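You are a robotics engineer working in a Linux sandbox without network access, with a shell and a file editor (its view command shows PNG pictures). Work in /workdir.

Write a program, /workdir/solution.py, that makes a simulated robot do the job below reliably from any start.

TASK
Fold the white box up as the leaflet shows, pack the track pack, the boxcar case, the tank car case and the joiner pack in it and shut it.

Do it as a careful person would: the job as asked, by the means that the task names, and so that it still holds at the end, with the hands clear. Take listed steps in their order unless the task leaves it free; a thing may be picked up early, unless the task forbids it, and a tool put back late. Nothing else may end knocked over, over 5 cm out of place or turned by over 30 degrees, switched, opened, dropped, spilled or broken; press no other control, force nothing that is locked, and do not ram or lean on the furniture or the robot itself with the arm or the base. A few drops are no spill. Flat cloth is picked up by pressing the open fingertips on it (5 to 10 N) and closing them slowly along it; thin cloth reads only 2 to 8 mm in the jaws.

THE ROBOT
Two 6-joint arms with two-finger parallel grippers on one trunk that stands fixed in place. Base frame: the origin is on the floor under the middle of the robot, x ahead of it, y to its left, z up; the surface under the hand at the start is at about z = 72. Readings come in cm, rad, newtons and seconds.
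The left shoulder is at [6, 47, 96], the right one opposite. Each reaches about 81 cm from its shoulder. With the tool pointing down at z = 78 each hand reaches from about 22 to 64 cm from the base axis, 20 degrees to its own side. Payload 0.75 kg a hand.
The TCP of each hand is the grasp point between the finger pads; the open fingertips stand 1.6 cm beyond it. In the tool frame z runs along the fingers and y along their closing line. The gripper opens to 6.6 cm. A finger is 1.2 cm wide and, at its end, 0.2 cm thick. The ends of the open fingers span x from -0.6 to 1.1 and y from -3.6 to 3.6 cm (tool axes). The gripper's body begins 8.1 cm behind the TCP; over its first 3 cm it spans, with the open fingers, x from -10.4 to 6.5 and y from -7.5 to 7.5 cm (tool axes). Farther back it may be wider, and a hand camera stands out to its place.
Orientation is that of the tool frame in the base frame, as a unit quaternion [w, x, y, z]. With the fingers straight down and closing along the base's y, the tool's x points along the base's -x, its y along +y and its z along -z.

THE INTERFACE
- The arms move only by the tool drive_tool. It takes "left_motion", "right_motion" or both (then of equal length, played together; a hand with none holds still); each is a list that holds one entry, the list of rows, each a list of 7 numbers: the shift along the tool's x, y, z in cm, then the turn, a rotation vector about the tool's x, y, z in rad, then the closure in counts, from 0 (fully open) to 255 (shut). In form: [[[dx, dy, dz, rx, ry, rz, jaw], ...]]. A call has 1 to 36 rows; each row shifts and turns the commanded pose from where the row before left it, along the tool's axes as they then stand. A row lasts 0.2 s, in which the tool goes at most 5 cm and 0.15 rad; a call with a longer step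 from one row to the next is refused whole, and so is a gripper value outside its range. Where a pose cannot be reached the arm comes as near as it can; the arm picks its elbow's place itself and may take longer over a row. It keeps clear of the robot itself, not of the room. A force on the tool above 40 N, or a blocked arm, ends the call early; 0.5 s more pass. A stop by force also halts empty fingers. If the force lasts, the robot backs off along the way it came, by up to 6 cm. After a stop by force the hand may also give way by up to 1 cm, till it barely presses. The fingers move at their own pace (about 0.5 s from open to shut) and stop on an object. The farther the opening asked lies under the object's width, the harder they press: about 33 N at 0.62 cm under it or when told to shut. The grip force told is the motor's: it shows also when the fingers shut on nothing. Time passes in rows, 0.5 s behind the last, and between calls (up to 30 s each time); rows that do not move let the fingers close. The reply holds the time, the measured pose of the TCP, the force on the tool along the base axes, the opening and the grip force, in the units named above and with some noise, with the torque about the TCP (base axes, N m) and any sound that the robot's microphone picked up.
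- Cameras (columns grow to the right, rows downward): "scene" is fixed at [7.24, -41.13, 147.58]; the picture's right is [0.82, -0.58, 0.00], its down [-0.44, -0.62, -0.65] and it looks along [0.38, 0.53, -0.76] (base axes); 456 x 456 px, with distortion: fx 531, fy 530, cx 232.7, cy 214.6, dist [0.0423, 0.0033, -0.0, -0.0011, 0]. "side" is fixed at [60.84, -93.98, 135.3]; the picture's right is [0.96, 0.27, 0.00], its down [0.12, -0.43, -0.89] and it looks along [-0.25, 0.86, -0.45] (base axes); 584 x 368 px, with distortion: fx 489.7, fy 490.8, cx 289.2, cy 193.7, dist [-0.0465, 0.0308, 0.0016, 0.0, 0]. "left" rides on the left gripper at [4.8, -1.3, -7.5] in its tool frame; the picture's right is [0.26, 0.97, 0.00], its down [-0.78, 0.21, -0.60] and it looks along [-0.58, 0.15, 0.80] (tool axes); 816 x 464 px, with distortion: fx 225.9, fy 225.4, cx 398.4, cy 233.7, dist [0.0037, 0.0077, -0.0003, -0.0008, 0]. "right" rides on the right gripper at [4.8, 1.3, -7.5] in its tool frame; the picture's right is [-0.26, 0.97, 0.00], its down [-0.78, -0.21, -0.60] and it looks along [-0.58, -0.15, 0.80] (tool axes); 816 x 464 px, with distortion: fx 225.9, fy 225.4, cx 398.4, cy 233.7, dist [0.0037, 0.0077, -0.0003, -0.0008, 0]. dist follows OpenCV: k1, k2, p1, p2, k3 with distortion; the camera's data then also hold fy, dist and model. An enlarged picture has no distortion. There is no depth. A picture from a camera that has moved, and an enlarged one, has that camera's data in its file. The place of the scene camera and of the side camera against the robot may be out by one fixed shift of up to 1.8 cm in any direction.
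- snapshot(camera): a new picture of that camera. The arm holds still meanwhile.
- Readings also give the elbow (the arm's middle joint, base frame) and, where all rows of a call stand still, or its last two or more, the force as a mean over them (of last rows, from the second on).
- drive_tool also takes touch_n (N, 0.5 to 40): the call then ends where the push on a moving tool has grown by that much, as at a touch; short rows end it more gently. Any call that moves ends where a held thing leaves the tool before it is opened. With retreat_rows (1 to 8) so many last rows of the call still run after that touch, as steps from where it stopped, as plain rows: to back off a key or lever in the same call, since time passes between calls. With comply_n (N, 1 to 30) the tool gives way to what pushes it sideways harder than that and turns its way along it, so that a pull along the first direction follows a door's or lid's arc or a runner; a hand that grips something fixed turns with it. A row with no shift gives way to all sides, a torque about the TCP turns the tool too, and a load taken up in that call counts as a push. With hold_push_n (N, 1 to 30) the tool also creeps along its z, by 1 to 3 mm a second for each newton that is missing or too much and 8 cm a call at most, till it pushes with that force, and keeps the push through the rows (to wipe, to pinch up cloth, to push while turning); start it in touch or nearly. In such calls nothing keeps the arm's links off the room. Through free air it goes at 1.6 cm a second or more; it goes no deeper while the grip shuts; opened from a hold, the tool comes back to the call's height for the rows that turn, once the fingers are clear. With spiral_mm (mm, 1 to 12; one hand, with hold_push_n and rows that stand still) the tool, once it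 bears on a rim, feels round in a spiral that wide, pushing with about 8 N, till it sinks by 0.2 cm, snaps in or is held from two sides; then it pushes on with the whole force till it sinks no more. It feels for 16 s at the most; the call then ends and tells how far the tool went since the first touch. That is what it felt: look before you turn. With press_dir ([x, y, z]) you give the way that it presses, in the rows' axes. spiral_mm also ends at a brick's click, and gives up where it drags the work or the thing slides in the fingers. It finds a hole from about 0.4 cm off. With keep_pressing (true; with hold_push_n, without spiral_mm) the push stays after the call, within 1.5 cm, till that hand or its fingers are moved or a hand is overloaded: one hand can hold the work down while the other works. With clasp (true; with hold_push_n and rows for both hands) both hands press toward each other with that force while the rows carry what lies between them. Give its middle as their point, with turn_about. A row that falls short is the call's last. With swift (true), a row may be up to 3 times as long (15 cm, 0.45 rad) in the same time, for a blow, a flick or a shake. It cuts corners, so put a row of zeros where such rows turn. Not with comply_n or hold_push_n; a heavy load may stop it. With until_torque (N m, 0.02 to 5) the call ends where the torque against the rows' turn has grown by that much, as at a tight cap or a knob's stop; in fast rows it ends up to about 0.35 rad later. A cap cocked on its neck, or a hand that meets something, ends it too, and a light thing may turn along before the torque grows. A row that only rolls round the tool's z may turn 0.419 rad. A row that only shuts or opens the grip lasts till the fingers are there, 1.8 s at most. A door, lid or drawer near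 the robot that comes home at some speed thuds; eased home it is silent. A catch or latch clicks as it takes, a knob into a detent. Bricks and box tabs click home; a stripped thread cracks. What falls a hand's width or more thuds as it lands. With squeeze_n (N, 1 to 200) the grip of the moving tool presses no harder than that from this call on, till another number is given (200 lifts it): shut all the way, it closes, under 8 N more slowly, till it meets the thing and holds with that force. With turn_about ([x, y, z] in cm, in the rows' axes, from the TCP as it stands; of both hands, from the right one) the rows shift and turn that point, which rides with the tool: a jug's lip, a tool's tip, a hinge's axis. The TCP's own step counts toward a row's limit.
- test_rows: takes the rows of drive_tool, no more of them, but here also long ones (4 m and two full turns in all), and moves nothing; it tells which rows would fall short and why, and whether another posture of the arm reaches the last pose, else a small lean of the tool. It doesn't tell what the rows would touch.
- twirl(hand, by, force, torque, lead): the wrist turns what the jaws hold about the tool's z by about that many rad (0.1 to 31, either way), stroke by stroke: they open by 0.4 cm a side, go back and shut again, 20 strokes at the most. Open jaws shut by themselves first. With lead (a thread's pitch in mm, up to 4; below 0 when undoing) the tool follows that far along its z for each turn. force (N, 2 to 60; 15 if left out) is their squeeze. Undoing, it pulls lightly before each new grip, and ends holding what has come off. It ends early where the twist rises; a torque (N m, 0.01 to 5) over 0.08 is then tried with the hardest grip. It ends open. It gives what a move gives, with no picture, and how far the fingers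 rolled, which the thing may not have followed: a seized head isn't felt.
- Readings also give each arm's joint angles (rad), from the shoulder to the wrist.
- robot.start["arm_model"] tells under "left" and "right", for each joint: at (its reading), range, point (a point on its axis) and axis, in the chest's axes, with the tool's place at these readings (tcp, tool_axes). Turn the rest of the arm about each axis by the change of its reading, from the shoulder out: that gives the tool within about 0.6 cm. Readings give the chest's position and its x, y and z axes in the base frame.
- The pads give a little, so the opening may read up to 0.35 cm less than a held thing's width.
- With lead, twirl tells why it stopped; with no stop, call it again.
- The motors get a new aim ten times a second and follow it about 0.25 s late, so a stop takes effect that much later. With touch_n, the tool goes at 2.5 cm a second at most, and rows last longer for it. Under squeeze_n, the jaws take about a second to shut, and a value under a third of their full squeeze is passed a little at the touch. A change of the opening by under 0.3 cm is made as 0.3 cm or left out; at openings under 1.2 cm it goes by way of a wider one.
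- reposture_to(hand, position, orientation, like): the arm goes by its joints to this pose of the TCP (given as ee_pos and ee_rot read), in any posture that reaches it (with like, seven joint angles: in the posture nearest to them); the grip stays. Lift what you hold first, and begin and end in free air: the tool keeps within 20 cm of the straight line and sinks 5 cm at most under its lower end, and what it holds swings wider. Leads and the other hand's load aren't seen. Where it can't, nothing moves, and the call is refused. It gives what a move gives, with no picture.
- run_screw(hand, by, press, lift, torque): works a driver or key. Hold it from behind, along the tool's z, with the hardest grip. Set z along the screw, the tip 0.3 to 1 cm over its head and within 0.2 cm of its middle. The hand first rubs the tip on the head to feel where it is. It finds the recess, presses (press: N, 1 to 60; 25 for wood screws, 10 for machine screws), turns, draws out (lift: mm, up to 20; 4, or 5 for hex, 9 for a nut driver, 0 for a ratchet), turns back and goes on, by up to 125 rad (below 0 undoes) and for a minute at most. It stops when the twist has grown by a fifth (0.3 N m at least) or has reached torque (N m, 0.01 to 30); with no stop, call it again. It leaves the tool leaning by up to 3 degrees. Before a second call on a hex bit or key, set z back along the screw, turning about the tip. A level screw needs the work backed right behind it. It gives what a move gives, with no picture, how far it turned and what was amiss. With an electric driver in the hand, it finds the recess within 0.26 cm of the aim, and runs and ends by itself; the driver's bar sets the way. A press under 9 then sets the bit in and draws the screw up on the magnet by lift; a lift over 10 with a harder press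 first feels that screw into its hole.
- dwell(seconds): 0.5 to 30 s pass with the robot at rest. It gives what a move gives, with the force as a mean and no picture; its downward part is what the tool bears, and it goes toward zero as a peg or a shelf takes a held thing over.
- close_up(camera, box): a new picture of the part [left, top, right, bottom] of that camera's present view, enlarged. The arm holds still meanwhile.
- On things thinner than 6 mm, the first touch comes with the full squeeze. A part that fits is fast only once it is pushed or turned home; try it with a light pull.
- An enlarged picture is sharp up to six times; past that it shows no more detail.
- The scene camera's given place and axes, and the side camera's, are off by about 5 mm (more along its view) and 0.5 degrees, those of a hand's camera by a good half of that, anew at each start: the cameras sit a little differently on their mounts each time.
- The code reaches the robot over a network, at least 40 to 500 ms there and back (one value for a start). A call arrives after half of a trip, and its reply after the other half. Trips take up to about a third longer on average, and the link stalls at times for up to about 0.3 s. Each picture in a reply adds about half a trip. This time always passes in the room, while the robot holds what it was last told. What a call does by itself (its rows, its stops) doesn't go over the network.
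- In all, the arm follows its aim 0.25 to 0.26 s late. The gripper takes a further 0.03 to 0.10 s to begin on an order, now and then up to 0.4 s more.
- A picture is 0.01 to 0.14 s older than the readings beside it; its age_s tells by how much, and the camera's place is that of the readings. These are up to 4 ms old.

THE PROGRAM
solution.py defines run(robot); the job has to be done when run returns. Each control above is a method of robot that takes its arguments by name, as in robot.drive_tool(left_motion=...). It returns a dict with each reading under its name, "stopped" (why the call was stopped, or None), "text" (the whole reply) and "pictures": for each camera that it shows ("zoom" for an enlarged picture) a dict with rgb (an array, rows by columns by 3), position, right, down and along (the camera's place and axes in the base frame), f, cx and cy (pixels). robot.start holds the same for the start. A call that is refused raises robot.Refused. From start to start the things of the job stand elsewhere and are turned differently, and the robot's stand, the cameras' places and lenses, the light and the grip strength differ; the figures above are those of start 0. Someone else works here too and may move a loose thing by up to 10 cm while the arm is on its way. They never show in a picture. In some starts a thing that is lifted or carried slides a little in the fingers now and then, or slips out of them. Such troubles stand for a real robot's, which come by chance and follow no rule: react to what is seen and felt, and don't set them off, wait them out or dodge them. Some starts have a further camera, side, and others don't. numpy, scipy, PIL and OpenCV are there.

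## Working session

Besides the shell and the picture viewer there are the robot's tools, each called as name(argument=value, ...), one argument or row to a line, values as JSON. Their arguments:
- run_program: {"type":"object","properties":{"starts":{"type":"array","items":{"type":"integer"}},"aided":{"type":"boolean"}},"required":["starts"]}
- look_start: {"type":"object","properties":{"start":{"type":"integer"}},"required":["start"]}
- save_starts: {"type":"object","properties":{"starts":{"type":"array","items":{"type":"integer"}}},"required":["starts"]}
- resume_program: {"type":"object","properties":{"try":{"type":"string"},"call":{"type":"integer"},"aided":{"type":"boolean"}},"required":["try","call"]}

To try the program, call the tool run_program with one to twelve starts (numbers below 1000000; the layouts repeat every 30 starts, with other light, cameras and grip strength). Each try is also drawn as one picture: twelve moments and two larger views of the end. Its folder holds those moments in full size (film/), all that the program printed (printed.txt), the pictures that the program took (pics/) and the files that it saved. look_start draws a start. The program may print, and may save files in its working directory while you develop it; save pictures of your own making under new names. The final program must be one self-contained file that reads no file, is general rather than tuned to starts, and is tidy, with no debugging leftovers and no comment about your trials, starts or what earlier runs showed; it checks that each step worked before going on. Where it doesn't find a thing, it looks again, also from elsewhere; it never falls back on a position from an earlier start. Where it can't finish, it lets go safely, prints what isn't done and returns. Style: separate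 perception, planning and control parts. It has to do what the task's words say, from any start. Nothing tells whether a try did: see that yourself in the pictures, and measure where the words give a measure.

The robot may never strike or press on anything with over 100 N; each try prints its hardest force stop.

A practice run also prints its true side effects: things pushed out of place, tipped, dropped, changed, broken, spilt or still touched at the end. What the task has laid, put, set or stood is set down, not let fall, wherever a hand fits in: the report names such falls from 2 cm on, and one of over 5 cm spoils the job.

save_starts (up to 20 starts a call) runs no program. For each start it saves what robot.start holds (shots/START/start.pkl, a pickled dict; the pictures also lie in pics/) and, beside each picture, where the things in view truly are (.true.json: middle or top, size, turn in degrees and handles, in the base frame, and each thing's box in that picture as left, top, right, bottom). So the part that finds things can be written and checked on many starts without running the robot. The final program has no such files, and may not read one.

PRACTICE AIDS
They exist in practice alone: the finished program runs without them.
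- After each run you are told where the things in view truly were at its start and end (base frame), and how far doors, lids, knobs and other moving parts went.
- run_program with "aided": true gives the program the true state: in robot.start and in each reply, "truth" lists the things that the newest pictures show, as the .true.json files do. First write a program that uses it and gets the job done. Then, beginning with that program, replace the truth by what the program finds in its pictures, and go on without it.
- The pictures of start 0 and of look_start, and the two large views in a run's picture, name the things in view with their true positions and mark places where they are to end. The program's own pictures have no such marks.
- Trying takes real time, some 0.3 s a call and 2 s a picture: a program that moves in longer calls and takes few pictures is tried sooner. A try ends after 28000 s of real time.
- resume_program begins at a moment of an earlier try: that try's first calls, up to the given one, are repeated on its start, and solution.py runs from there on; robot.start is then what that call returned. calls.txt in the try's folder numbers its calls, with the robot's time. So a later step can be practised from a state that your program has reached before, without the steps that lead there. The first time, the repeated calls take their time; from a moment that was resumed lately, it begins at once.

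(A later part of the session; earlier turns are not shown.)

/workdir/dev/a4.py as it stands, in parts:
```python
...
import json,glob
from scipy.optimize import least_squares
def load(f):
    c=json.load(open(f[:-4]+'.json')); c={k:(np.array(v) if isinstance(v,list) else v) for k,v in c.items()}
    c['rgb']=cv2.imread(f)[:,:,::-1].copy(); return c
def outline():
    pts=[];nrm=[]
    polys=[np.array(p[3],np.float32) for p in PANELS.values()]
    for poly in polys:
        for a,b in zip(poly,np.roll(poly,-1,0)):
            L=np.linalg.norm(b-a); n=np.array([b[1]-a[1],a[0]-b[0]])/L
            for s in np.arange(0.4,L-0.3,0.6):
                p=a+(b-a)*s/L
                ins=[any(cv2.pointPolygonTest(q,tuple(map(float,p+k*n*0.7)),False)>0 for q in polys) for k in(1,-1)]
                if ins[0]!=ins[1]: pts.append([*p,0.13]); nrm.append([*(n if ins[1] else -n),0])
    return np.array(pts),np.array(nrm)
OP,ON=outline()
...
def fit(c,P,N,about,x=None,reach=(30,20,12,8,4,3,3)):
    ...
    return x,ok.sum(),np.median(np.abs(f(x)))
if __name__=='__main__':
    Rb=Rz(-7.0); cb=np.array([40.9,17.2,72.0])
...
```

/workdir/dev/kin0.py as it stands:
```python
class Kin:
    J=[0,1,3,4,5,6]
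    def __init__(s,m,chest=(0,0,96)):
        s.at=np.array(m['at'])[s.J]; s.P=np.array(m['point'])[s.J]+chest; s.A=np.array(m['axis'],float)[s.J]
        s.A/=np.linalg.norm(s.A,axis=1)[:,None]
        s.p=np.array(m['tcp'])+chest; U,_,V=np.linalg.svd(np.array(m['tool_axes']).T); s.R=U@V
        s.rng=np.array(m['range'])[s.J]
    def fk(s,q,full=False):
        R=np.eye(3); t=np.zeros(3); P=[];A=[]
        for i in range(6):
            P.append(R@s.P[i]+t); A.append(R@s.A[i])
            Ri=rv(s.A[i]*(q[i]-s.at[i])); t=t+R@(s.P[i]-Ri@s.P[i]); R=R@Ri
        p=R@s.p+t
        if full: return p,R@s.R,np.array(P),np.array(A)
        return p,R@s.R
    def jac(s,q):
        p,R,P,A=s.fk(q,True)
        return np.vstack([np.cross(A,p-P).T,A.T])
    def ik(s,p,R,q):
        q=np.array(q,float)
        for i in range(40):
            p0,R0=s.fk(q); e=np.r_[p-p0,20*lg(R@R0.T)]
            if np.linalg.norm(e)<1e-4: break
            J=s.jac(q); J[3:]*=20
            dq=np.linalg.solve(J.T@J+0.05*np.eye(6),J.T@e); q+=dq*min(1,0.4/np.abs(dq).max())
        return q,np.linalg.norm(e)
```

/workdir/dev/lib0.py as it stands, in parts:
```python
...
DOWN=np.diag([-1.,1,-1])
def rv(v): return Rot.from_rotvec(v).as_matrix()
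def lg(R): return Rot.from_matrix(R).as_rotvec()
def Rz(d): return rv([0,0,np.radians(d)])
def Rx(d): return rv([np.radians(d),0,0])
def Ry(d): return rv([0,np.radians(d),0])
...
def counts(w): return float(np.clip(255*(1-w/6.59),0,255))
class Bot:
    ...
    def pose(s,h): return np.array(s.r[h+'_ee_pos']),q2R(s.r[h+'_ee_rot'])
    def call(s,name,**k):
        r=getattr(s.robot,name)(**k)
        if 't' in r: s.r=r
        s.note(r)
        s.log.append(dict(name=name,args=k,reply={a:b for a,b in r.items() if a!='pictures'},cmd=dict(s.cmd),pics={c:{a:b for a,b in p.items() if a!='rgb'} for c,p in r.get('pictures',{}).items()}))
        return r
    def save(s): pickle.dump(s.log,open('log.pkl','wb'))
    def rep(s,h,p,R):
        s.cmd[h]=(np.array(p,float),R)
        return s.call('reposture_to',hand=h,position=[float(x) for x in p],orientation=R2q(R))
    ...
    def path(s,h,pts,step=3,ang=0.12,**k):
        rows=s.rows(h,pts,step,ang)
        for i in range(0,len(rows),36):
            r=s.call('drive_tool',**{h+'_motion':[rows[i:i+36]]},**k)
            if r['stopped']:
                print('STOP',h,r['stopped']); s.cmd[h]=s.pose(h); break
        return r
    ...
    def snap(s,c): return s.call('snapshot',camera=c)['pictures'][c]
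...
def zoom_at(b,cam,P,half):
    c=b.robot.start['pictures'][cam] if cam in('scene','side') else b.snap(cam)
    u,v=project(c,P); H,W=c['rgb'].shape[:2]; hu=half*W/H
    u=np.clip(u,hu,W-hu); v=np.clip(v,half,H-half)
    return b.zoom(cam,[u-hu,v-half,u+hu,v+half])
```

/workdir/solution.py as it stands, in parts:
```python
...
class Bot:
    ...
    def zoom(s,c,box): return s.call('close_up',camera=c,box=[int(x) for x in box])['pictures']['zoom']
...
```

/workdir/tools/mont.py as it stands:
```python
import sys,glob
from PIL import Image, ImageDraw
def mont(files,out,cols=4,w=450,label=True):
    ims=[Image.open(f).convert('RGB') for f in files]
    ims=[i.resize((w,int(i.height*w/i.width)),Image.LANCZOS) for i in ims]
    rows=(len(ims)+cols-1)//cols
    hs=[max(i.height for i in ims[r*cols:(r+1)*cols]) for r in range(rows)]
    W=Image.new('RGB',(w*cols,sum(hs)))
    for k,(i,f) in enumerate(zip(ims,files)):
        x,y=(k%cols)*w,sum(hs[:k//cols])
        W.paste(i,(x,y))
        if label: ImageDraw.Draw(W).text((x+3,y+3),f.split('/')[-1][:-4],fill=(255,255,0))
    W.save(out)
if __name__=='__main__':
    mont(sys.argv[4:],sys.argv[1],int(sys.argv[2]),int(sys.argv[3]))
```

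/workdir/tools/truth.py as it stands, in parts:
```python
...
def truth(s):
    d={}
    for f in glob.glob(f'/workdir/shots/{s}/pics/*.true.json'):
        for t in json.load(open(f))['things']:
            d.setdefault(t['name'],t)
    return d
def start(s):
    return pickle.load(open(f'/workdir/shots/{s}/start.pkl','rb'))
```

```bash
cd /workdir; cat > dev/lib1.py <<'E'
FRIC=np.array([3,12,10,3,3,6])*1e-3
TIP=1.6
def sag(K,q):
    p,R,P,A=K.fk(q,True); g=np.array([0,0,-1.])
    up,fore,tool=(P[2]-P[1])/30,(P[4]-P[2])/30,R[:,2]
    arms=[0*up,18*up+6*fore+3*tool,11*fore+1*tool,7*tool,6*tool,0*up]
    return np.array([np.cross(d,g)@a for d,a in zip(arms,A)])*1e-3
class Bot2(Bot):
    """poses are of the fingertip point (TCP + TIP along z), in the true frame"""
    def __init__(s,robot):
        super().__init__(robot); s.K={h:Kin(robot.start['arm_model'][h]) for h in s.cmd}
        s.q={h:s.qm(h) for h in s.cmd}; s.lead={h:np.zeros(6) for h in s.cmd}; s.bias={h:np.zeros(6) for h in s.cmd}
        s.err={h:np.zeros(6) for h in s.cmd}; s.w={h:6.59 for h in s.cmd}
        s.goal={h:s.tip(h) for h in s.cmd}
    def qm(s,h):
        q=np.array(s.r[h+'_joint angles'])[Kin.J]; return s.K[h].ik(*s.pose(h),q)[0]
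    def tip(s,h):
        p,R=s.pose(h); e=s.err[h]; R=rv(e[3:])@R; return p+e[:3]+TIP*R[:,2],R
    def toq(s,h,p,R,q):
        e=s.err[h]; q,er=s.K[h].ik(p-TIP*R[:,2]-e[:3],rv(-e[3:])@R,q)
        if er>0.05: print('UNREACHABLE',h,p,er)
        return q
    def jump(s,h,p,R):
        p=np.array(p,float); q=s.toq(h,p,R,s.q[h]); s.rep(h,*s.K[h].fk(q-sag(s.K[h],q))); s.q[h]=s.qm(h); s.goal[h]=(p,R)
    def plan(s,h,pts,step,ang):
        K=s.K[h]; p0,R0=s.goal[h]; out=[]; q=s.q[h]
        for p,R,w in pts:
            p=p0 if p is None else np.array(p,float); R=R0 if R is None else R; w0=s.w[h]; w=w0 if w is None else w
            d=lg(R0.T@R); n=max(1,int(np.ceil(max(np.linalg.norm(p-p0)/step,np.linalg.norm(d)/ang)-1e-6)))
            for i in range(1,n+1):
                q2=s.toq(h,p0+(p-p0)*i/n,R0@rv(d*i/n),q)
                s.lead[h]=np.clip(s.lead[h]+3*(q2-q),-FRIC,FRIC); q=q2
                out.append((*K.fk(q-sag(K,q)+s.lead[h]+s.bias[h]),counts(w0+(w-w0)*i/n)))
            p0,R0=p,R; s.w[h]=w
        s.goal[h]=(p0,R0); s.q[h]=q
        return out
    def go(s,h,pts,step=3,ang=0.1,**k): return s.path(h,s.plan(h,pts,step,ang),4.9,0.149,**k)
    def to(s,h,p=None,R=None,w=None,**k): return s.go(h,[(p,R,w)],**k)
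    def by(s,h,d,**k): return s.to(h,s.goal[h][0]+d,**k)
    def off(s,h):
        p,R=s.tip(h); return p-s.goal[h][0],np.degrees(lg(R@s.goal[h][1].T))
    def settle(s,h,n=2):
        for i in range(n):
            if np.linalg.norm(s.off(h)[0])<0.1: break
            s.bias[h]+=0.8*(s.q[h]-s.qm(h)); s.to(h)
    def st(s,h,tag='',B=None):
        p=s.tip(h)[0]; d,a=s.off(h)
        if B is not None: p=B[1].T@(p-B[0]); d=B[1].T@d
        print(tag,h[0],'tip',p,'off',d,np.round(a,1),'F',s.r[h+'_force'],'w',s.r[h+'_grip_width'],s.r['stopped'] or '',[l for l in s.r['text'].split('\n') if 'sound' in l] or '')
    def box(s):
        t=s.truth['white box']; return np.array([*t['centre'][:2],72.0]),Rz(t['yaw'])
    def calib(s,h):
        c=s.snap(h); cb,Rb=s.box(); x,n,m=fit(c,OP@Rb.T+cb,ON@Rb.T,s.pose(h)[0],s.err[h].copy())
        print('calib',h,x[:3],np.degrees(x[3:]),n,round(m,2)); s.err[h]=x; s.q[h]=s.qm(h); s.goal[h]=s.tip(h)
    def look(s,tag,P=None,half=60,cam='scene',names=None):
        if P is None: r=s.call('snapshot',camera=cam)
        else: zoom_at(s,cam,P,half)
        T={t['name'].replace('white box ',''):t for t in s.log[-1]['reply'].get('truth',[])}
        w=T.get('white box',{})
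        print('  LOOK',tag,w.get('centre'),w.get('yaw'),w.get('tilt'),{k:t['now'] for k,t in T.items() if abs(t.get('now',0))>0.5})
E
python3 - <<'E'
s=open('/workdir/dev/a4.py').read()
a=s.index('def outline'); b=s.index("if __name__")
open('/workdir/dev/fit0.py','w').write('from scipy.optimize import least_squares\n'+s[a:b])
E
cat > dev/mk.sh <<'E'
#!/bin/bash
cd /workdir/dev; cat lib0.py kin0.py box0.py fit0.py lib1.py "$@" > ../solution.py
E
chmod +x dev/mk.sh
cat > dev/e4.py <<'E'
def run(robot):
    b=Bot2(robot)
    try:
        B=b.box(); W=lambda u,v,z: B[0]+B[1]@[u,v,z]; Rb=B[1]
        b.jump('left',W(0,18,24),Rb@DOWN)
        RR=Rb@Rx(40)@Rz(90)@DOWN
        b.jump('right',W(0,-20,14),RR); b.calib('right')
        b.calib('left')
        b.to('right',W(3,-11,3),RR); b.settle('right'); b.st('right','above',B)
        for z in (1,0.5,0,-0.5,-1):
            b.to('right',W(3,-11,z),step=1); b.st('right',str(z),B)
        # left: spatula finger at far side; closing line along u
        RL=Rb@Ry(20)@Rz(-90)@DOWN
        k=RL[:,1]*np.sign(RL[:,1]@Rb[:,0])*3.3   # from tip centre to the outer finger's inner face
        F=lambda u,v,z: W(u,v,z)-k
        b.to('left',F(15.5,2,3),RL); b.settle('left'); b.st('left','above',B)
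        b.look('start',W(10,0,3))
        for z in (1,0.5,0,-0.5):
            b.to('left',F(15.5,2,z),step=1); b.st('left',str(z),B)
        for u in (14.5,14,13.5):
            b.to('left',F(u,2,-0.4),step=0.3); b.st('left',str(u),B)
        b.look('in',W(10,0,3)); b.snap('left')
        for a in (5,10,20,30):
            r=4.5; b.to('left',F(9.1+r*np.cos(np.radians(a)),2,r*np.sin(np.radians(a))),step=0.3); b.st('left',str(a),B); b.look(str(a),W(10,0,3))
        b.snap('left')
        b.to('left',F(17,2,1),step=0.5); b.look('released',W(10,0,3))
    finally: b.save()
E
dev/mk.sh e4.py
```

```text
(no output)
```

run_program(
  starts=[15],
  aided=true,
)

```text
start 15: the program ran to its end; ended at 32 s after 36 calls; force stops 0; side effects: swap box front is still touched; picture: runs/009_start15/film.png
truly, at the start (base frame, cm): white box middle [36.1, 13.2, 72.1], turned 12.0 degrees; track pack middle [42.5, -18.4, 73.5], turned -91.0 degrees; white box inside top [36.1, 13.4, 72.2], turned 12.0 degrees; boxcar case middle [28.5, -17.6, 73.6], turned -90.0 degrees; tank car case middle [35.5, -18.0, 73.6], turned -97.0 degrees; joiner pack middle [49.4, -18.8, 73.6], turned -99.0 degrees; packing board middle [39.0, -18.2, 72.3], turned -93.0 degrees; white box front wall middle [38.4, 2.4, 72.1], turned to -0.0 degrees (shut 90.0, open 0.0); white box left side middle [24.6, 10.9, 72.1], turned to -0.0 degrees (shut 90.0, open 0.0); white box wall top middle [38.9, -0.4, 72.1], turned to -0.0 degrees (shut 90.0, open 0.0); white box left front ear middle [26.9, 0.0, 72.1], turned to -0.0 degrees (shut 90.0, open 0.0); white box back wall middle [33.8, 24.1, 72.1], turned to -0.0 degrees (shut 90.0, open 0.0); white box right side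 middle [47.6, 15.6, 72.1], turned to -0.0 degrees (shut 90.0, open 0.0); white box inner wall middle [39.5, -3.1, 72.1], turned to 0.0 degrees (shut 90.0, open 0.0); white box left back ear middle [22.4, 21.6, 72.1], turned to 0.0 degrees (shut 90.0, open 0.0); white box right front ear middle [49.8, 4.7, 72.1], turned to -0.0 degrees (shut 90.0, open 0.0)
truly, at the end (base frame, cm): white box middle [35.8, 14.3, 72.1], turned 15.0 degrees; track pack middle [42.5, -18.4, 73.5], turned -91.0 degrees; white box inside top [35.8, 14.4, 72.2], turned 15.0 degrees; boxcar case middle [28.5, -17.6, 73.6], turned -90.0 degrees; tank car case middle [35.5, -18.0, 73.6], turned -97.0 degrees; joiner pack middle [49.4, -18.8, 73.6], turned -99.0 degrees; white box front wall middle [38.6, 3.6, 72.1], turned to -0.0 degrees (shut 90.0, open 0.0); white box wall top middle [39.3, 0.9, 72.1], turned to 0.4 degrees (shut 90.0, open 0.0); white box right side middle [47.1, 17.3, 72.1], turned to 0.0 degrees (shut 90.0, open 0.0); white box inner wall middle [40.0, -1.8, 72.1], turned to 0.0 degrees (shut 90.0, open 0.0); white box right front ear middle [49.9, 6.5, 72.1], turned to 0.1 degrees (shut 90.0, open 0.0); white box right back ear middle [44.3, 27.9, 72.1], turned to 0.0 degrees (shut 90.0, open 0.0); white box left front ear middle [27.3, 0.6, 72.1], turned to 0.0 degrees (shut 90.0, open 0.0); white box back wall middle [33.0, 25.0, 72.1], turned to -0.0 degrees (shut 90.0, open 0.0); white box left side middle [24.5, 11.4, 72.1], turned to 0.0 degrees (shut 90.0, open 0.0); packing board middle [39.0, -18.2, 72.3], turned -93.0 degrees
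truly, parts that move: white box front wall turns from 90 (shut) to 0 (open) degrees: -0 at the start, -0 to -0 on the way, -0 at the end; white box left side turns from 90 (shut) to 0 (open) degrees: -0 at the start, -0 to -0 on the way, 0 at the end; white box wall top turns from 90 (shut) to 0 (open) degrees: -0 at the start, -0 to 0.4 on the way, 0.4 at the end; white box left front ear turns from 90 (shut) to 0 (open) degrees: -0 at the start, -0 to -0 on the way, 0 at the end; white box back wall turns from 90 (shut) to 0 (open) degrees: -0 at the start, -0.1 to -0 on the way, -0 at the end; white box right side turns from 90 (shut) to 0 (open) degrees: -0 at the start, -0 to -0 on the way, 0 at the end; white box inner wall turns from 90 (shut) to 0 (open) degrees: 0 at the start, 0 to 0 on the way, 0 at the end; white box left back ear turns from 90 (shut) to 0 (open) degrees: 0 at the start, 0 to 0 on the way, 0 at the end
calib right [ 0.03  0.02 -0.09] [ 0.37 -2.67 -0.84] 199 0.1
calib left [ 0.26 -0.33 -0.08] [1.65 0.22 0.62] 134 0.17
above r tip [  3.11 -10.93   3.14] off [0.11 0.07 0.14] [0.  0.2 0.1] F [-3.6, -5.9, 2.0] w 6.6  
1 r tip [  3.11 -11.     0.95] off [ 0.11 -0.   -0.05] [-0. -0. -0.] F [-8.3, -9.1, 5.3] w 6.6  
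0.5 r tip [  3.18 -10.86   0.84] off [0.18 0.14 0.34] [ 0.4 -0.1 -0.2] F [-8.3, -9.6, 8.1] w 6.6  
0 r tip [  3.37 -10.69   0.81] off [0.37 0.31 0.81] [ 0.8 -0.2 -0.3] F [-8.4, -9.3, 11.7] w 6.6  
-0.5 r tip [  3.54 -10.45   0.85] off [0.54 0.55 1.35] [ 1.3 -0.2 -0.4] F [-9.2, -10.4, 14.2] w 6.6  
-1 r tip [  3.69 -10.25   0.84] off [0.69 0.75 1.84] [ 1.7 -0.2 -0.5] F [-8.1, -11.0, 18.4] w 6.6  
above l tip [12.57  1.92  4.07] off [ 0.18 -0.08 -0.06] [-0.1 -0.3 -0.2] F [-1.0, 0.6, 1.9] w 6.6  
  LOOK start [36.6, 14.1, 72.1] 12.0 0 {}
1 l tip [12.48  1.97  2.13] off [ 0.08 -0.03 -0.  ] [-0.1 -0.2 -0.3] F [-9.8, 6.1, 3.6] w 6.6  
0.5 l tip [12.5   1.94  1.64] off [ 0.1  -0.06  0.01] [ 0.1 -0.1 -0.3] F [-11.7, 7.3, 3.8] w 6.6  
0 l tip [12.52  1.88  1.26] off [ 0.12 -0.12  0.13] [-0.1 -0.3 -0.3] F [-7.7, 5.1, 3.8] w 6.6  
-0.5 l tip [12.57  1.9   1.17] off [ 0.17 -0.1   0.54] [ 0.  -0.2 -0.3] F [-15.1, 9.5, 10.6] w 6.52  
14.5 l tip [12.14  1.99  1.16] off [ 0.74 -0.01  0.43] [-0.6 -0.9  0.4] F [12.1, -4.6, 0.0] w 6.6  
14 l tip [11.84  2.25  1.15] off [0.94 0.25 0.42] [-0.4 -0.9  0.6] F [14.4, -4.1, -0.5] w 6.6  
13.5 l tip [11.62  2.49  1.14] off [1.22 0.49 0.41] [-0.4 -1.1  1. ] F [13.8, -4.2, 0.0] w 6.6  
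  LOOK in [36.2, 14.3, 72.1] 13.0 0 {}
5 l tip [11.06  2.79  1.37] off [ 0.58  0.79 -0.15] [0.2 0.2 0.9] F [8.8, -3.5, -3.3] w 6.6  
  LOOK 5 [35.8, 14.3, 72.1] 15.0 0 {}
10 l tip [10.1   2.51  1.54] off [-0.33  0.51 -0.37] [0.5 1.  0. ] F [4.6, -1.7, -5.1] w 6.6  
  LOOK 10 [35.8, 14.3, 72.1] 15.0 0 {}
20 l tip [10.09  2.25  2.23] off [-0.14  0.25 -0.43] [ 0.2  0.5 -0. ] F [12.2, -6.6, -5.7] w 6.6  
  LOOK 20 [35.8, 14.3, 72.1] 15.0 0 {}
30 l tip [9.74 2.21 2.97] off [-0.16  0.21 -0.41] [ 0.3  0.3 -0. ] F [12.1, -6.0, -5.5] w 6.6  
  LOOK 30 [35.8, 14.3, 72.1] 15.0 0 {}
  LOOK released [35.8, 14.3, 72.1] 15.0 0 {}
```

```bash
cd /workdir; cat > tools/last.sh <<'E'
#!/bin/bash
# last.sh cols width skip pattern  -> montage of pictures of the newest run
cd /workdir; d=${RUN:-$(ls -dt runs/* | head -1)}
python3 tools/mont.py pics/t.png $1 $2 $(ls $d/pics/*${4}.png | grep -v /000_ | sed -n "${3:-1,\$}p")
E
chmod +x tools/last.sh; tools/last.sh 4 450 3,10
```

```text
(no output)
```

View /workdir/pics/t.png

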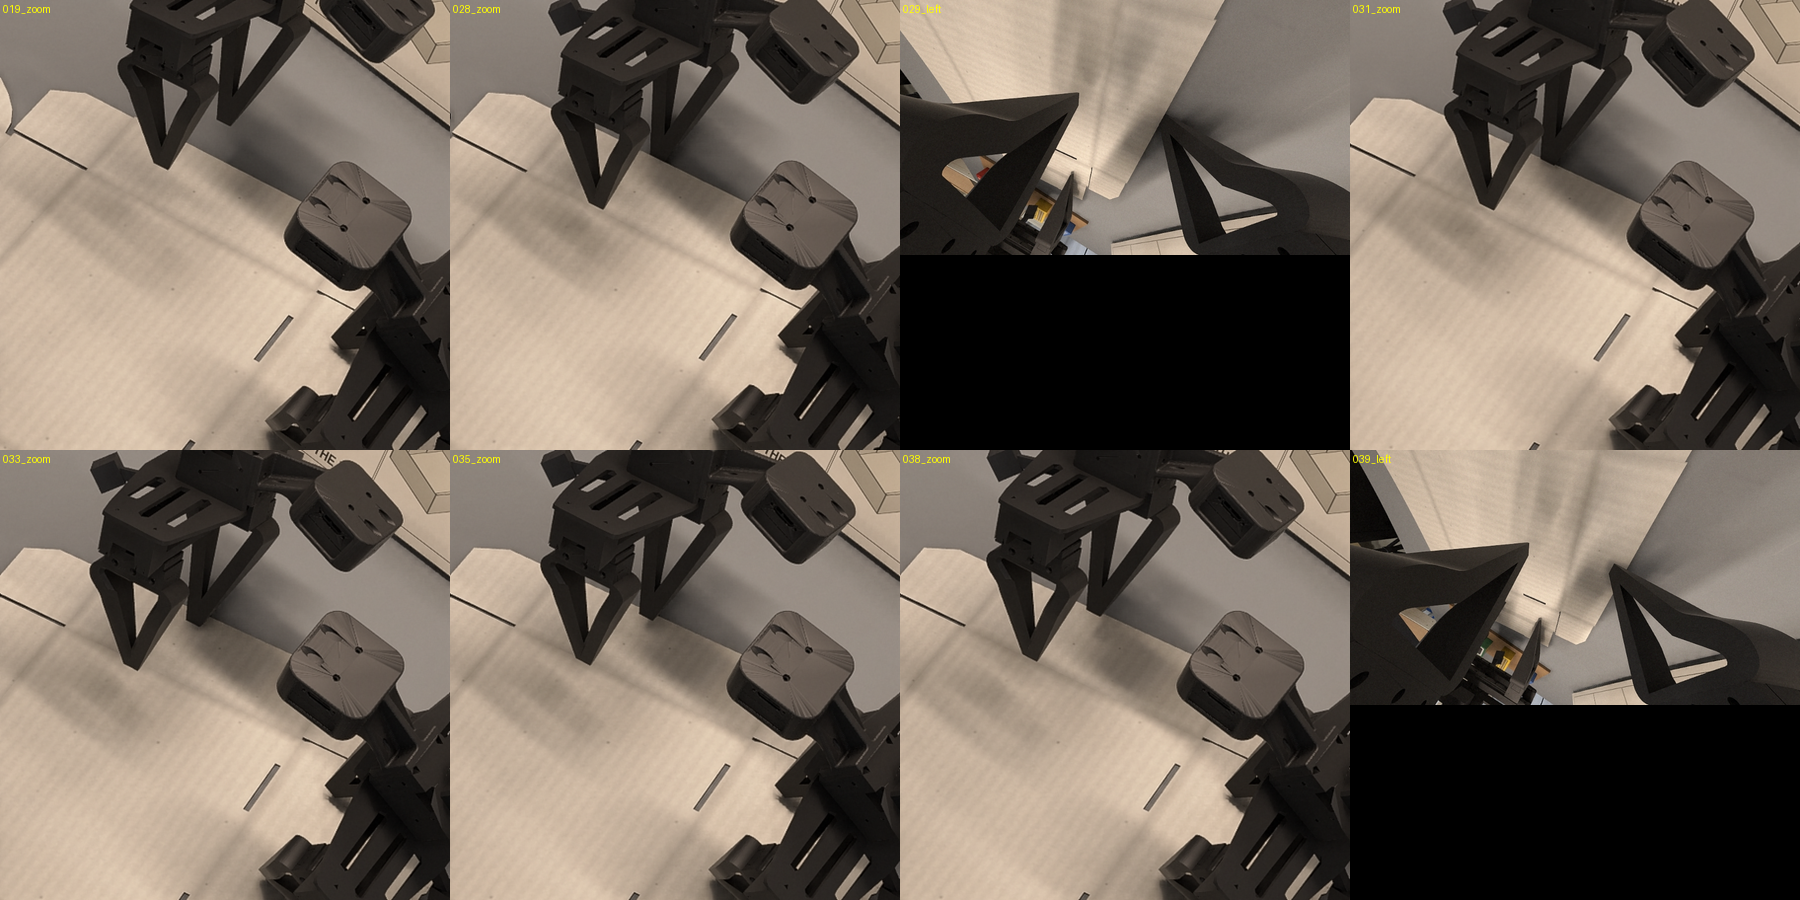

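```bash
cd /workdir; cat > dev/e5.py <<'E'
def run(robot):
    b=Bot2(robot)
    try:
        B=b.box(); W=lambda u,v,z: B[0]+B[1]@[u,v,z]; Rb=B[1]
        b.jump('left',W(0,14,24),Rb@DOWN); b.calib('left')
        b.jump('right',W(0,-26,14),Rb@Rx(40)@DOWN); b.calib('right')
        RL=Rb@Rz(-90)@DOWN
        b.to('left',W(0,3,3),RL); b.settle('left'); b.to('left',W(0,3,-0.7),step=1); b.st('left','press',B)
        b.by('left',Rb@[0,3,0],step=1); b.st('left','slid',B); b.by('left',[0,0,-0.6]); b.st('left','press',B)
        for th in (15,30,45,58):
            b.look('before'); B=b.box(); Rb=B[1]
            R=Rb@Rx(th)@DOWN; k=-3.3*R[:,1]
            F=lambda u,v,z: W(u,v,z)-k
            b.to('right',F(0,-20.5,2),R); b.settle('right')
            b.to('right',F(0,-20.5,-0.3),step=0.5); b.st('right','down %d'%th,B)
            for v in (-19.3,-18.6):
                b.to('right',F(0,v,-0.3),step=0.3); b.st('right',str(v),B)
            b.look('in',W(0,-17,2),40)
            b.to('right',F(0,-18.6,0.8),step=0.1); b.st('right','up',B); b.look('up',W(0,-17,2),40)
            b.to('right',F(0,-21,0.8),step=0.5)
            b.to('right',F(0,-21,2),step=0.5)
    finally: b.save()
E
dev/mk.sh e5.py
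```

```text
(no output)
```

run_program(
  starts=[10],
  aided=true,
)

```text
start 10: the program ran to its end; ended at 64 s after 57 calls; force stops 5, the hardest at 46 N; side effects: swap box is still touched; picture: runs/010_start10/film.png
truly, at the start (base frame, cm): white box middle [36.0, 9.5, 72.1], turned 1.0 degrees; track pack middle [52.3, -22.6, 73.5], turned -92.0 degrees; white box inside top [36.0, 9.6, 72.2], turned 1.0 degrees; boxcar case middle [38.3, -21.6, 73.6], turned -91.0 degrees; tank car case middle [45.3, -22.1, 73.6], turned -98.0 degrees; joiner pack middle [59.2, -23.2, 73.6], turned -100.0 degrees; packing board middle [48.8, -22.4, 72.3], turned -94.0 degrees; white box inner wall middle [36.3, -7.2, 72.1], turned to -0.0 degrees (shut 90.0, open 0.0); white box wall top middle [36.3, -4.4, 72.1], turned to -0.0 degrees (shut 90.0, open 0.0); white box left front ear middle [24.5, -1.8, 72.1], turned to -0.0 degrees (shut 90.0, open 0.0); white box left side middle [24.3, 9.3, 72.1], turned to 0.0 degrees (shut 90.0, open 0.0); white box front wall middle [36.2, -1.6, 72.1], turned to -0.0 degrees (shut 90.0, open 0.0); white box right front ear middle [47.9, -1.5, 72.1], turned to -0.0 degrees (shut 90.0, open 0.0); white box left back ear middle [24.2, 20.3, 72.1], turned to 0.0 degrees (shut 90.0, open 0.0); white box back wall middle [35.9, 20.6, 72.1], turned to -0.0 degrees (shut 90.0, open 0.0); white box right side middle [47.8, 9.7, 72.1], turned to 0.0 degrees (shut 90.0, open 0.0)
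truly, at the end (base frame, cm): white box middle [35.6, 11.7, 72.1], turned 0.0 degrees; track pack middle [52.3, -22.6, 73.5], turned -92.0 degrees; white box inside top [35.6, 11.8, 72.2], turned 0.0 degrees; boxcar case middle [38.1, -23.6, 73.6], turned -89.0 degrees; tank car case middle [45.3, -22.1, 73.6], turned -98.0 degrees; joiner pack middle [59.3, -23.2, 73.6], turned -100.0 degrees; white box inner wall middle [35.5, -5.0, 72.1], turned to 0.0 degrees (shut 90.0, open 0.0); white box wall top middle [35.5, -2.2, 72.1], turned to -0.0 degrees (shut 90.0, open 0.0); white box back wall middle [35.7, 22.8, 72.1], turned to 0.0 degrees (shut 90.0, open 0.0); white box front wall middle [35.6, 0.6, 72.1], turned to 0.0 degrees (shut 90.0, open 0.0); white box left side middle [23.9, 11.8, 72.1], turned to 0.2 degrees (shut 90.0, open 0.0); white box right side middle [47.3, 11.6, 72.1], turned to 0.1 degrees (shut 90.0, open 0.0); white box left back ear middle [24.0, 22.8, 72.1], turned to 0.2 degrees (shut 90.0, open 0.0); white box right back ear middle [47.4, 22.6, 72.1], turned to 0.1 degrees (shut 90.0, open 0.0); white box right front ear middle [47.2, 0.5, 72.1], turned to 0.3 degrees (shut 90.0, open 0.0); white box left front ear middle [23.9, 0.6, 72.1], turned to 0.1 degrees (shut 90.0, open 0.0)
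truly, parts that move: white box inner wall turns from 90 (shut) to 0 (open) degrees: -0 at the start, -0 to -0 on the way, 0 at the end; white box wall top turns from 90 (shut) to 0 (open) degrees: -0 at the start, -0 to -0 on the way, -0 at the end; white box left front ear turns from 90 (shut) to 0 (open) degrees: -0 at the start, -0 to 0.1 on the way, 0.1 at the end; white box left side turns from 90 (shut) to 0 (open) degrees: 0 at the start, 0 to 0.2 on the way, 0.2 at the end; white box front wall turns from 90 (shut) to 0 (open) degrees: -0 at the start, -0 to 0.2 on the way, 0 at the end; white box right front ear turns from 90 (shut) to 0 (open) degrees: -0 at the start, -0 to 0.3 on the way, 0.3 at the end; white box left back ear turns from 90 (shut) to 0 (open) degrees: 0 at the start, 0 to 0.2 on the way, 0.2 at the end; white box back wall turns from 90 (shut) to 0 (open) degrees: -0 at the start, -0 to 0.2 on the way, 0 at the end
stopped in row 2 (right hand): the force on the tool passed its limit at 41 N (the readings are from after the stop); the commanded pose is now the measured one 
STOP right stopped in row 3 (right hand): the force on the tool passed its limit at 46 N (the readings are from after the stop); the commanded pose is now the measured one
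-18.6 r tip [  0.42 -17.44   1.88] off [ 0.42 -1.7   0.53] [-0.4  1.7 -1.3] F [2.5, 1.6, -1.3] w 6.61 stopped in row 3 (right hand): the force on the tool passed its limit at 46 N (the readings are from after the stop); the commanded pose is now the measured one 
  LOOK in [35.9, 10.8, 72.1] 0.0 0 {}
up r tip [ -0.16 -15.96   2.09] off [-0.16 -0.21 -0.36] [-0.4  1.  -0.5] F [4.4, 4.9, -5.2] w 6.61  
  LOOK up [35.9, 11.1, 72.1] 0.0 0 {}
  LOOK before [35.9, 11.1, 72.1] 0.0 0 {}
down 45 r tip [  0.69 -17.92   2.69] off [0.69 0.24 0.66] [ 0.5 -0.8 -0.4] F [-6.6, -7.9, 12.6] w 6.57  
-19.3 r tip [  1.2  -17.43   2.71] off [ 1.2  -0.47  0.68] [ 0.5 -0.5 -1.2] F [-8.8, -15.5, 15.6] w 6.57  
-18.6 r tip [  1.59 -16.81   2.68] off [ 1.59 -0.55  0.65] [ 0.5 -0.8 -1.6] F [-7.2, -14.8, 12.8] w 6.57  
  LOOK in [35.9, 11.1, 72.1] 0.0 0 {}
up r tip [  0.41 -16.19   3.3 ] off [0.41 0.08 0.17] [ 0.1 -0.4 -0.2] F [4.2, 4.6, -6.7] w 6.61  
  LOOK up [35.6, 11.7, 72.1] 0.0 0 {}
  LOOK before [35.6, 11.7, 72.1] 0.0 0 {}
STOP right stopped in row 5 (right hand): the force on the tool passed its limit at 40 N (the readings are from after the stop); the commanded pose is now the measured one
down 58 r tip [  0.56 -18.35   4.56] off [0.56 0.4  2.06] [ 1.7 -0.  -0.6] F [-0.1, -0.8, 2.0] w 6.61 stopped in row 5 (right hand): the force on the tool passed its limit at 40 N (the readings are from after the stop); the commanded pose is now the measured one 
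STOP right stopped in row 3 (right hand): the force on the tool passed its limit at 40 N (the readings are from after the stop); the commanded pose is now the measured one
-19.3 r tip [  0.71 -17.67   4.59] off [ 0.71 -0.12  2.09] [ 1.6 -0.6 -0.5] F [1.5, 2.4, 1.2] w 6.61 stopped in row 3 (right hand): the force on the tool passed its limit at 40 N (the readings are from after the stop); the commanded pose is now the measured one 
-18.6 r tip [  0.77 -16.07   4.1 ] off [0.77 0.78 1.6 ] [ 1.6 -1.  -0.3] F [-4.9, -2.0, 19.6] w 6.61  
  LOOK in [35.6, 11.7, 72.1] 0.0 0 {}
up r tip [  0.29 -16.76   4.02] off [0.29 0.09 0.42] [ 0.4 -0.6  0.2] F [3.9, 4.1, -2.7] w 6.61  
  LOOK up [35.6, 11.7, 72.1] 0.0 0 {}
```

```bash
cd /workdir; head -16 runs/010_start10/printed.txt | cut -c1-250; tools/last.sh 4 450 1,8 zoom
```

```text
calib left [ 0.24 -0.19  0.42] [ 3.96 -2.97 -0.02] 134 0.19
calib right [ 0.49 -0.37  0.39] [ 1.88  1.44 -3.2 ] 142 0.1
press l tip [0.3  2.64 0.84] off [ 0.3  -0.36  1.54] [-0.6 -0.6 -0.2] F [-9.1, 11.5, 27.1] w 6.54  
slid l tip [0.12 4.42 0.89] off [ 0.12 -1.58  1.59] [-2.3 -1.3 -0.6] F [4.4, -9.8, 9.1] w 6.57  
press l tip [0.13 4.44 0.87] off [ 0.13 -1.56  2.17] [-2.2 -1.4 -0.6] F [-5.3, -0.5, 30.1] w 6.61  
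  LOOK before [35.9, 10.8, 72.1] 0.0 0 {}
down 15 r tip [ -0.09 -17.15   1.11] off [-0.09  0.16  0.56] [-0.1  0.4  0.3] F [-9.9, -11.9, 13.7] w 6.61  
-19.3 r tip [  0.04 -17.12   1.02] off [ 0.04 -1.    0.46] [-1.4  1.6 -0.6] F [-15.8, -23.4, 23.2] w 6.61  
STOP right stopped in row 3 (right hand): the force on the tool passed its limit at 40 N (the readings are from after the stop); the commanded pose is now the measured one
-18.6 r tip [  0.04 -17.15   1.  ] off [ 0.04 -1.73  0.45] [-2.1  2.2 -1. ] F [1.4, 4.4, 4.3] w 6.61 stopped in row 3 (right hand): the force on the tool passed its limit at 40 N (the readings are from after the stop); the commanded pose is now the m
  LOOK in [35.9, 10.8, 72.1] 0.0 0 {}
up r tip [  0.7  -14.85   2.82] off [0.7  0.56 1.16] [ 1.3 -1.3 -0.3] F [5.6, 7.2, -5.6] w 6.61  
  LOOK up [35.9, 10.8, 72.1] 0.0 0 {}
  LOOK before [35.9, 10.8, 72.1] 0.0 0 {}
down 30 r tip [ -0.05 -17.87   1.9 ] off [-0.05 -0.23  0.55] [ 0.3  1.1 -0.3] F [-16.1, -20.7, 26.0] w 6.61  
STOP right stopped in row 2 (right hand): the force on the tool passed its limit at 41 N (the readings are from after the stop); the commanded pose is now the measured one
```

View /workdir/pics/t.png

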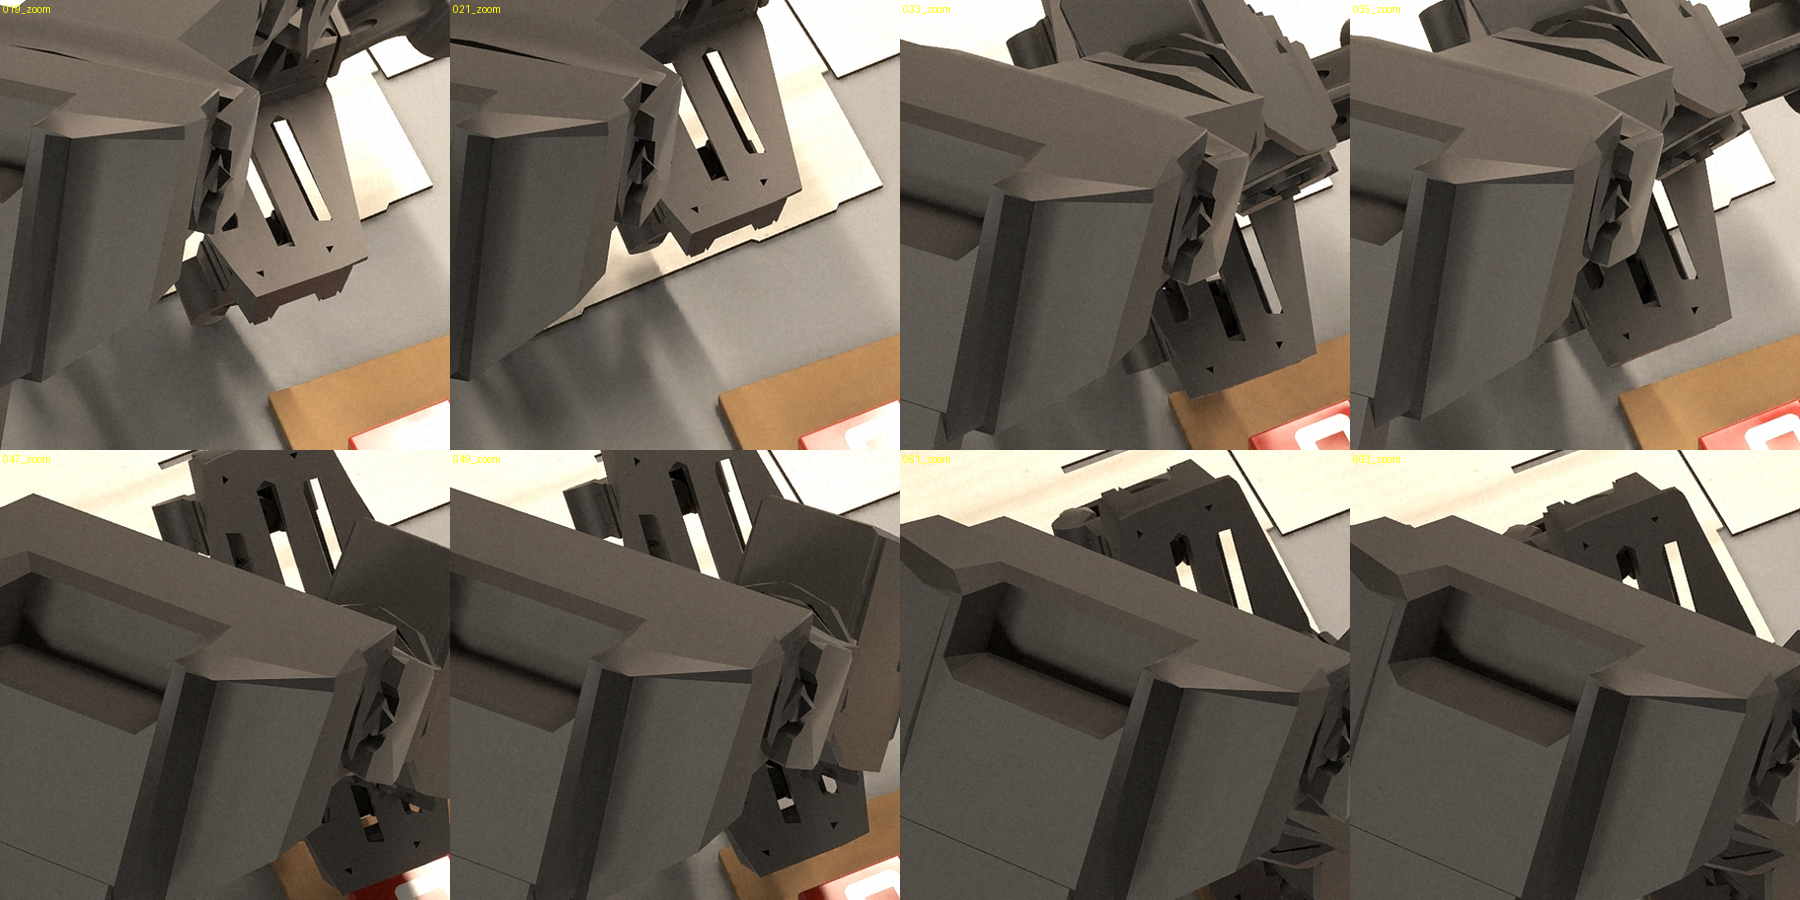

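```bash
cd /workdir
cat > dev/e6.py <<'E'
def run(robot):
    b=Bot2(robot)
    try:
        B=b.box(); W=lambda u,v,z: B[0]+B[1]@[u,v,z]; Rb=B[1]
        b.jump('right',[35,-35,100],DOWN)
        b.jump('left',W(0,14,24),Rb@DOWN); b.calib('left')
        for th,sq in ((3,6),(3,15),(7,10)):
            b.look('before'); B=b.box(); Rb=B[1]
            R=Rb@Ry(th)@Rz(-90)@DOWN
            b.to('left',W(11.9,2,3),R,6.59); b.settle('left'); b.st('left','above',B)
            b.to('left',W(11.9,2,-0.5),step=0.7); b.st('left','down',B)
            b.zoom('left',[280,110,540,260])
            b.to('left',w=4.8,squeeze_n=sq); b.to('left'); b.st('left','squeezed',B); print(b.r['left_finger_force'])
            b.zoom('left',[280,110,540,260]); b.look('sq',W(12,2,2),35)
            w=b.r['left_grip_width']; p=b.goal['left'][0]; piv=p-Rb[:,0]*w/2
            for a in (8,20):
                Q=Rb@Ry(-a)@Rb.T
                b.to('left',piv+Q@(p-piv),Q@R,ang=0.03); b.st('left','roll',B); b.look('roll',W(12,2,2),35)
            b.zoom('left',[280,110,540,260])
            b.to('left',w=6.59); b.by('left',[0,0,5])
    finally: b.save()
E
dev/mk.sh e6.py
```

```text
(no output)
```

run_program(
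  starts=[15],
  aided=true,
)

```text
start 15: the program ran to its end; ended at 46 s after 53 calls; force stops 0; side effects: none; picture: runs/011_start15/film.png
truly, at the start (base frame, cm): white box middle [36.1, 13.2, 72.1], turned 12.0 degrees; track pack middle [42.5, -18.4, 73.5], turned -91.0 degrees; white box inside top [36.1, 13.4, 72.2], turned 12.0 degrees; boxcar case middle [28.5, -17.6, 73.6], turned -90.0 degrees; tank car case middle [35.5, -18.0, 73.6], turned -97.0 degrees; joiner pack middle [49.4, -18.8, 73.6], turned -99.0 degrees; packing board middle [39.0, -18.2, 72.3], turned -93.0 degrees; white box front wall middle [38.4, 2.4, 72.1], turned to -0.0 degrees (shut 90.0, open 0.0); white box left side middle [24.6, 10.9, 72.1], turned to -0.0 degrees (shut 90.0, open 0.0); white box wall top middle [38.9, -0.4, 72.1], turned to -0.0 degrees (shut 90.0, open 0.0); white box left front ear middle [26.9, 0.0, 72.1], turned to -0.0 degrees (shut 90.0, open 0.0); white box back wall middle [33.8, 24.1, 72.1], turned to -0.0 degrees (shut 90.0, open 0.0); white box right side middle [47.6, 15.6, 72.1], turned to -0.0 degrees (shut 90.0, open 0.0); white box inner wall middle [39.5, -3.1, 72.1], turned to 0.0 degrees (shut 90.0, open 0.0); white box left back ear middle [22.4, 21.6, 72.1], turned to 0.0 degrees (shut 90.0, open 0.0); white box right front ear middle [49.8, 4.7, 72.1], turned to -0.0 degrees (shut 90.0, open 0.0)
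truly, at the end (base frame, cm): white box middle [33.6, 13.4, 72.1], turned 12.0 degrees; track pack middle [42.5, -18.4, 73.5], turned -91.0 degrees; white box inside top [33.6, 13.5, 72.2], turned 12.0 degrees; boxcar case middle [28.5, -17.6, 73.6], turned -90.0 degrees; tank car case middle [35.5, -18.0, 73.6], turned -97.0 degrees; joiner pack middle [49.4, -18.8, 73.6], turned -99.0 degrees; white box right side middle [45.1, 15.8, 72.1], turned to 0.0 degrees (shut 90.0, open 0.0); white box right back ear middle [42.8, 26.6, 72.1], turned to 0.2 degrees (shut 90.0, open 0.0); white box right front ear middle [47.3, 4.9, 72.1], turned to 0.3 degrees (shut 90.0, open 0.0); white box back wall middle [31.3, 24.2, 72.1], turned to -0.0 degrees (shut 90.0, open 0.0); white box front wall middle [35.9, 2.6, 72.1], turned to 0.0 degrees (shut 90.0, open 0.0); white box right lid wing middle [39.6, 37.3, 72.1], turned to 0.0 degrees (shut 90.0, open 0.0); white box wall top middle [36.5, -0.2, 72.1], turned to -0.0 degrees (shut 90.0, open 0.0); white box lid middle [29.1, 34.7, 72.1], turned to 0.0 degrees (shut 90.0, open 0.0); white box inner wall middle [37.0, -2.9, 72.1], turned to -0.0 degrees (shut 90.0, open 0.0); white box left side middle [22.1, 11.0, 72.1], turned to -0.0 degrees (shut 90.0, open 0.0)
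truly, parts that move: white box front wall turns from 90 (shut) to 0 (open) degrees: -0 at the start, -0 to 0.1 on the way, 0 at the end; white box left side turns from 90 (shut) to 0 (open) degrees: -0 at the start, -0 to -0 on the way, -0 at the end; white box wall top turns from 90 (shut) to 0 (open) degrees: -0 at the start, -0 to -0 on the way, -0 at the end; white box left front ear turns from 90 (shut) to 0 (open) degrees: -0 at the start, -0 to -0 on the way, -0 at the end; white box back wall turns from 90 (shut) to 0 (open) degrees: -0 at the start, -0 to -0 on the way, -0 at the end; white box right side turns from 90 (shut) to 0 (open) degrees: -0 at the start, -0 to -0 on the way, 0 at the end; white box inner wall turns from 90 (shut) to 0 (open) degrees: 0 at the start, 0 to 0 on the way, -0 at the end; white box left back ear turns from 90 (shut) to 0 (open) degrees: 0 at the start, 0 to 0 on the way, 0 at the end
calib left [ 0.31 -0.35 -0.14] [1.66 0.1  0.6 ] 138 0.21
  LOOK before [36.1, 13.2, 72.1] 12.0 0 {}
above l tip [11.98  2.03  3.04] off [0.08 0.03 0.04] [ 0.1  0.3 -0.1] F [-9.1, 6.3, 2.7] w 6.6  
down l tip [12.28  1.78  0.1 ] off [ 0.38 -0.22  0.6 ] [-0.3 -0.6  0.2] F [-10.0, 5.5, 10.7] w 6.55  
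squeezed l tip [12.82  1.76  0.06] off [ 0.92 -0.24  0.56] [-0.8 -1.   0.4] F [-6.0, 3.6, 7.6] w 4.79  
0.3
  LOOK sq [36.2, 13.2, 72.1] 12.0 0 {}
roll l tip [12.61  1.96  0.36] off [ 0.74 -0.04  0.53] [-0.5 -0.9  0.5] F [9.4, -5.4, 1.5] w 4.76  
  LOOK roll [36.0, 13.3, 72.1] 12.0 0 {}
roll l tip [12.47  1.97  0.87] off [ 0.72 -0.03  0.55] [-0.1 -0.5  0.5] F [6.7, -4.5, 0.8] w 4.75  
  LOOK roll [36.0, 13.3, 72.1] 12.0 0 {}
  LOOK before [35.4, 13.3, 72.1] 12.0 0 {}
above l tip [11.93  2.04  2.7 ] off [ 0.03  0.04 -0.3 ] [-0.   0.3  0.1] F [6.3, -5.5, -2.4] w 6.56  
down l tip [12.24  1.86  0.11] off [ 0.34 -0.14  0.61] [-0.6 -0.7  0.1] F [-4.7, 2.0, 7.0] w 6.53  
squeezed l tip [12.45  1.87  0.06] off [ 0.55 -0.13  0.56] [-0.6 -0.9  0. ] F [-6.2, 4.6, 5.2] w 4.94  
0.3
  LOOK sq [35.4, 13.3, 72.1] 12.0 0 {}
roll l tip [12.32  2.09  0.33] off [0.45 0.09 0.49] [-0.5 -0.4  0.1] F [9.6, -5.2, -1.2] w 4.92  
  LOOK roll [35.2, 13.4, 72.1] 12.0 0 {}
roll l tip [12.11  2.17  0.9 ] off [0.36 0.17 0.55] [-0.6 -0.4  0.2] F [7.2, -4.5, -0.3] w 4.92  
  LOOK roll [35.2, 13.4, 72.1] 12.0 0 {}
  LOOK before [34.6, 13.4, 72.1] 12.0 0 {}
above l tip [11.85  2.01  2.97] off [-0.05  0.01 -0.03] [-0.1  0.6 -0.1] F [-9.1, 5.5, 2.8] w 6.6  
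down l tip [12.23  1.81  0.33] off [ 0.33 -0.19  0.83] [-0.4 -0.4  0. ] F [-12.2, 7.9, 14.7] w 6.5  
squeezed l tip [12.93  1.75  0.23] off [ 1.03 -0.25  0.73] [-1.  -1.1  0.6] F [-4.5, 4.8, 9.2] w 4.75  
0.1
  LOOK sq [34.6, 13.4, 72.1] 12.0 0 {}
roll l tip [12.37  2.    0.18] off [ 0.49 -0.    0.35] [-0.4 -0.1  0.8] F [8.9, -5.9, 0.3] w 4.74  
  LOOK roll [34.5, 13.4, 72.1] 12.0 0 {}
roll l tip [12.2   2.03  0.7 ] off [0.44 0.03 0.39] [-0.4 -0.3  0.6] F [7.7, -4.2, -0.2] w 4.72  
  LOOK roll [34.5, 13.4, 72.1] 12.0 0 {}
```

```bash
cd /workdir; tools/last.sh 6 300 1,18 zoom
```

```text
(no output)
```

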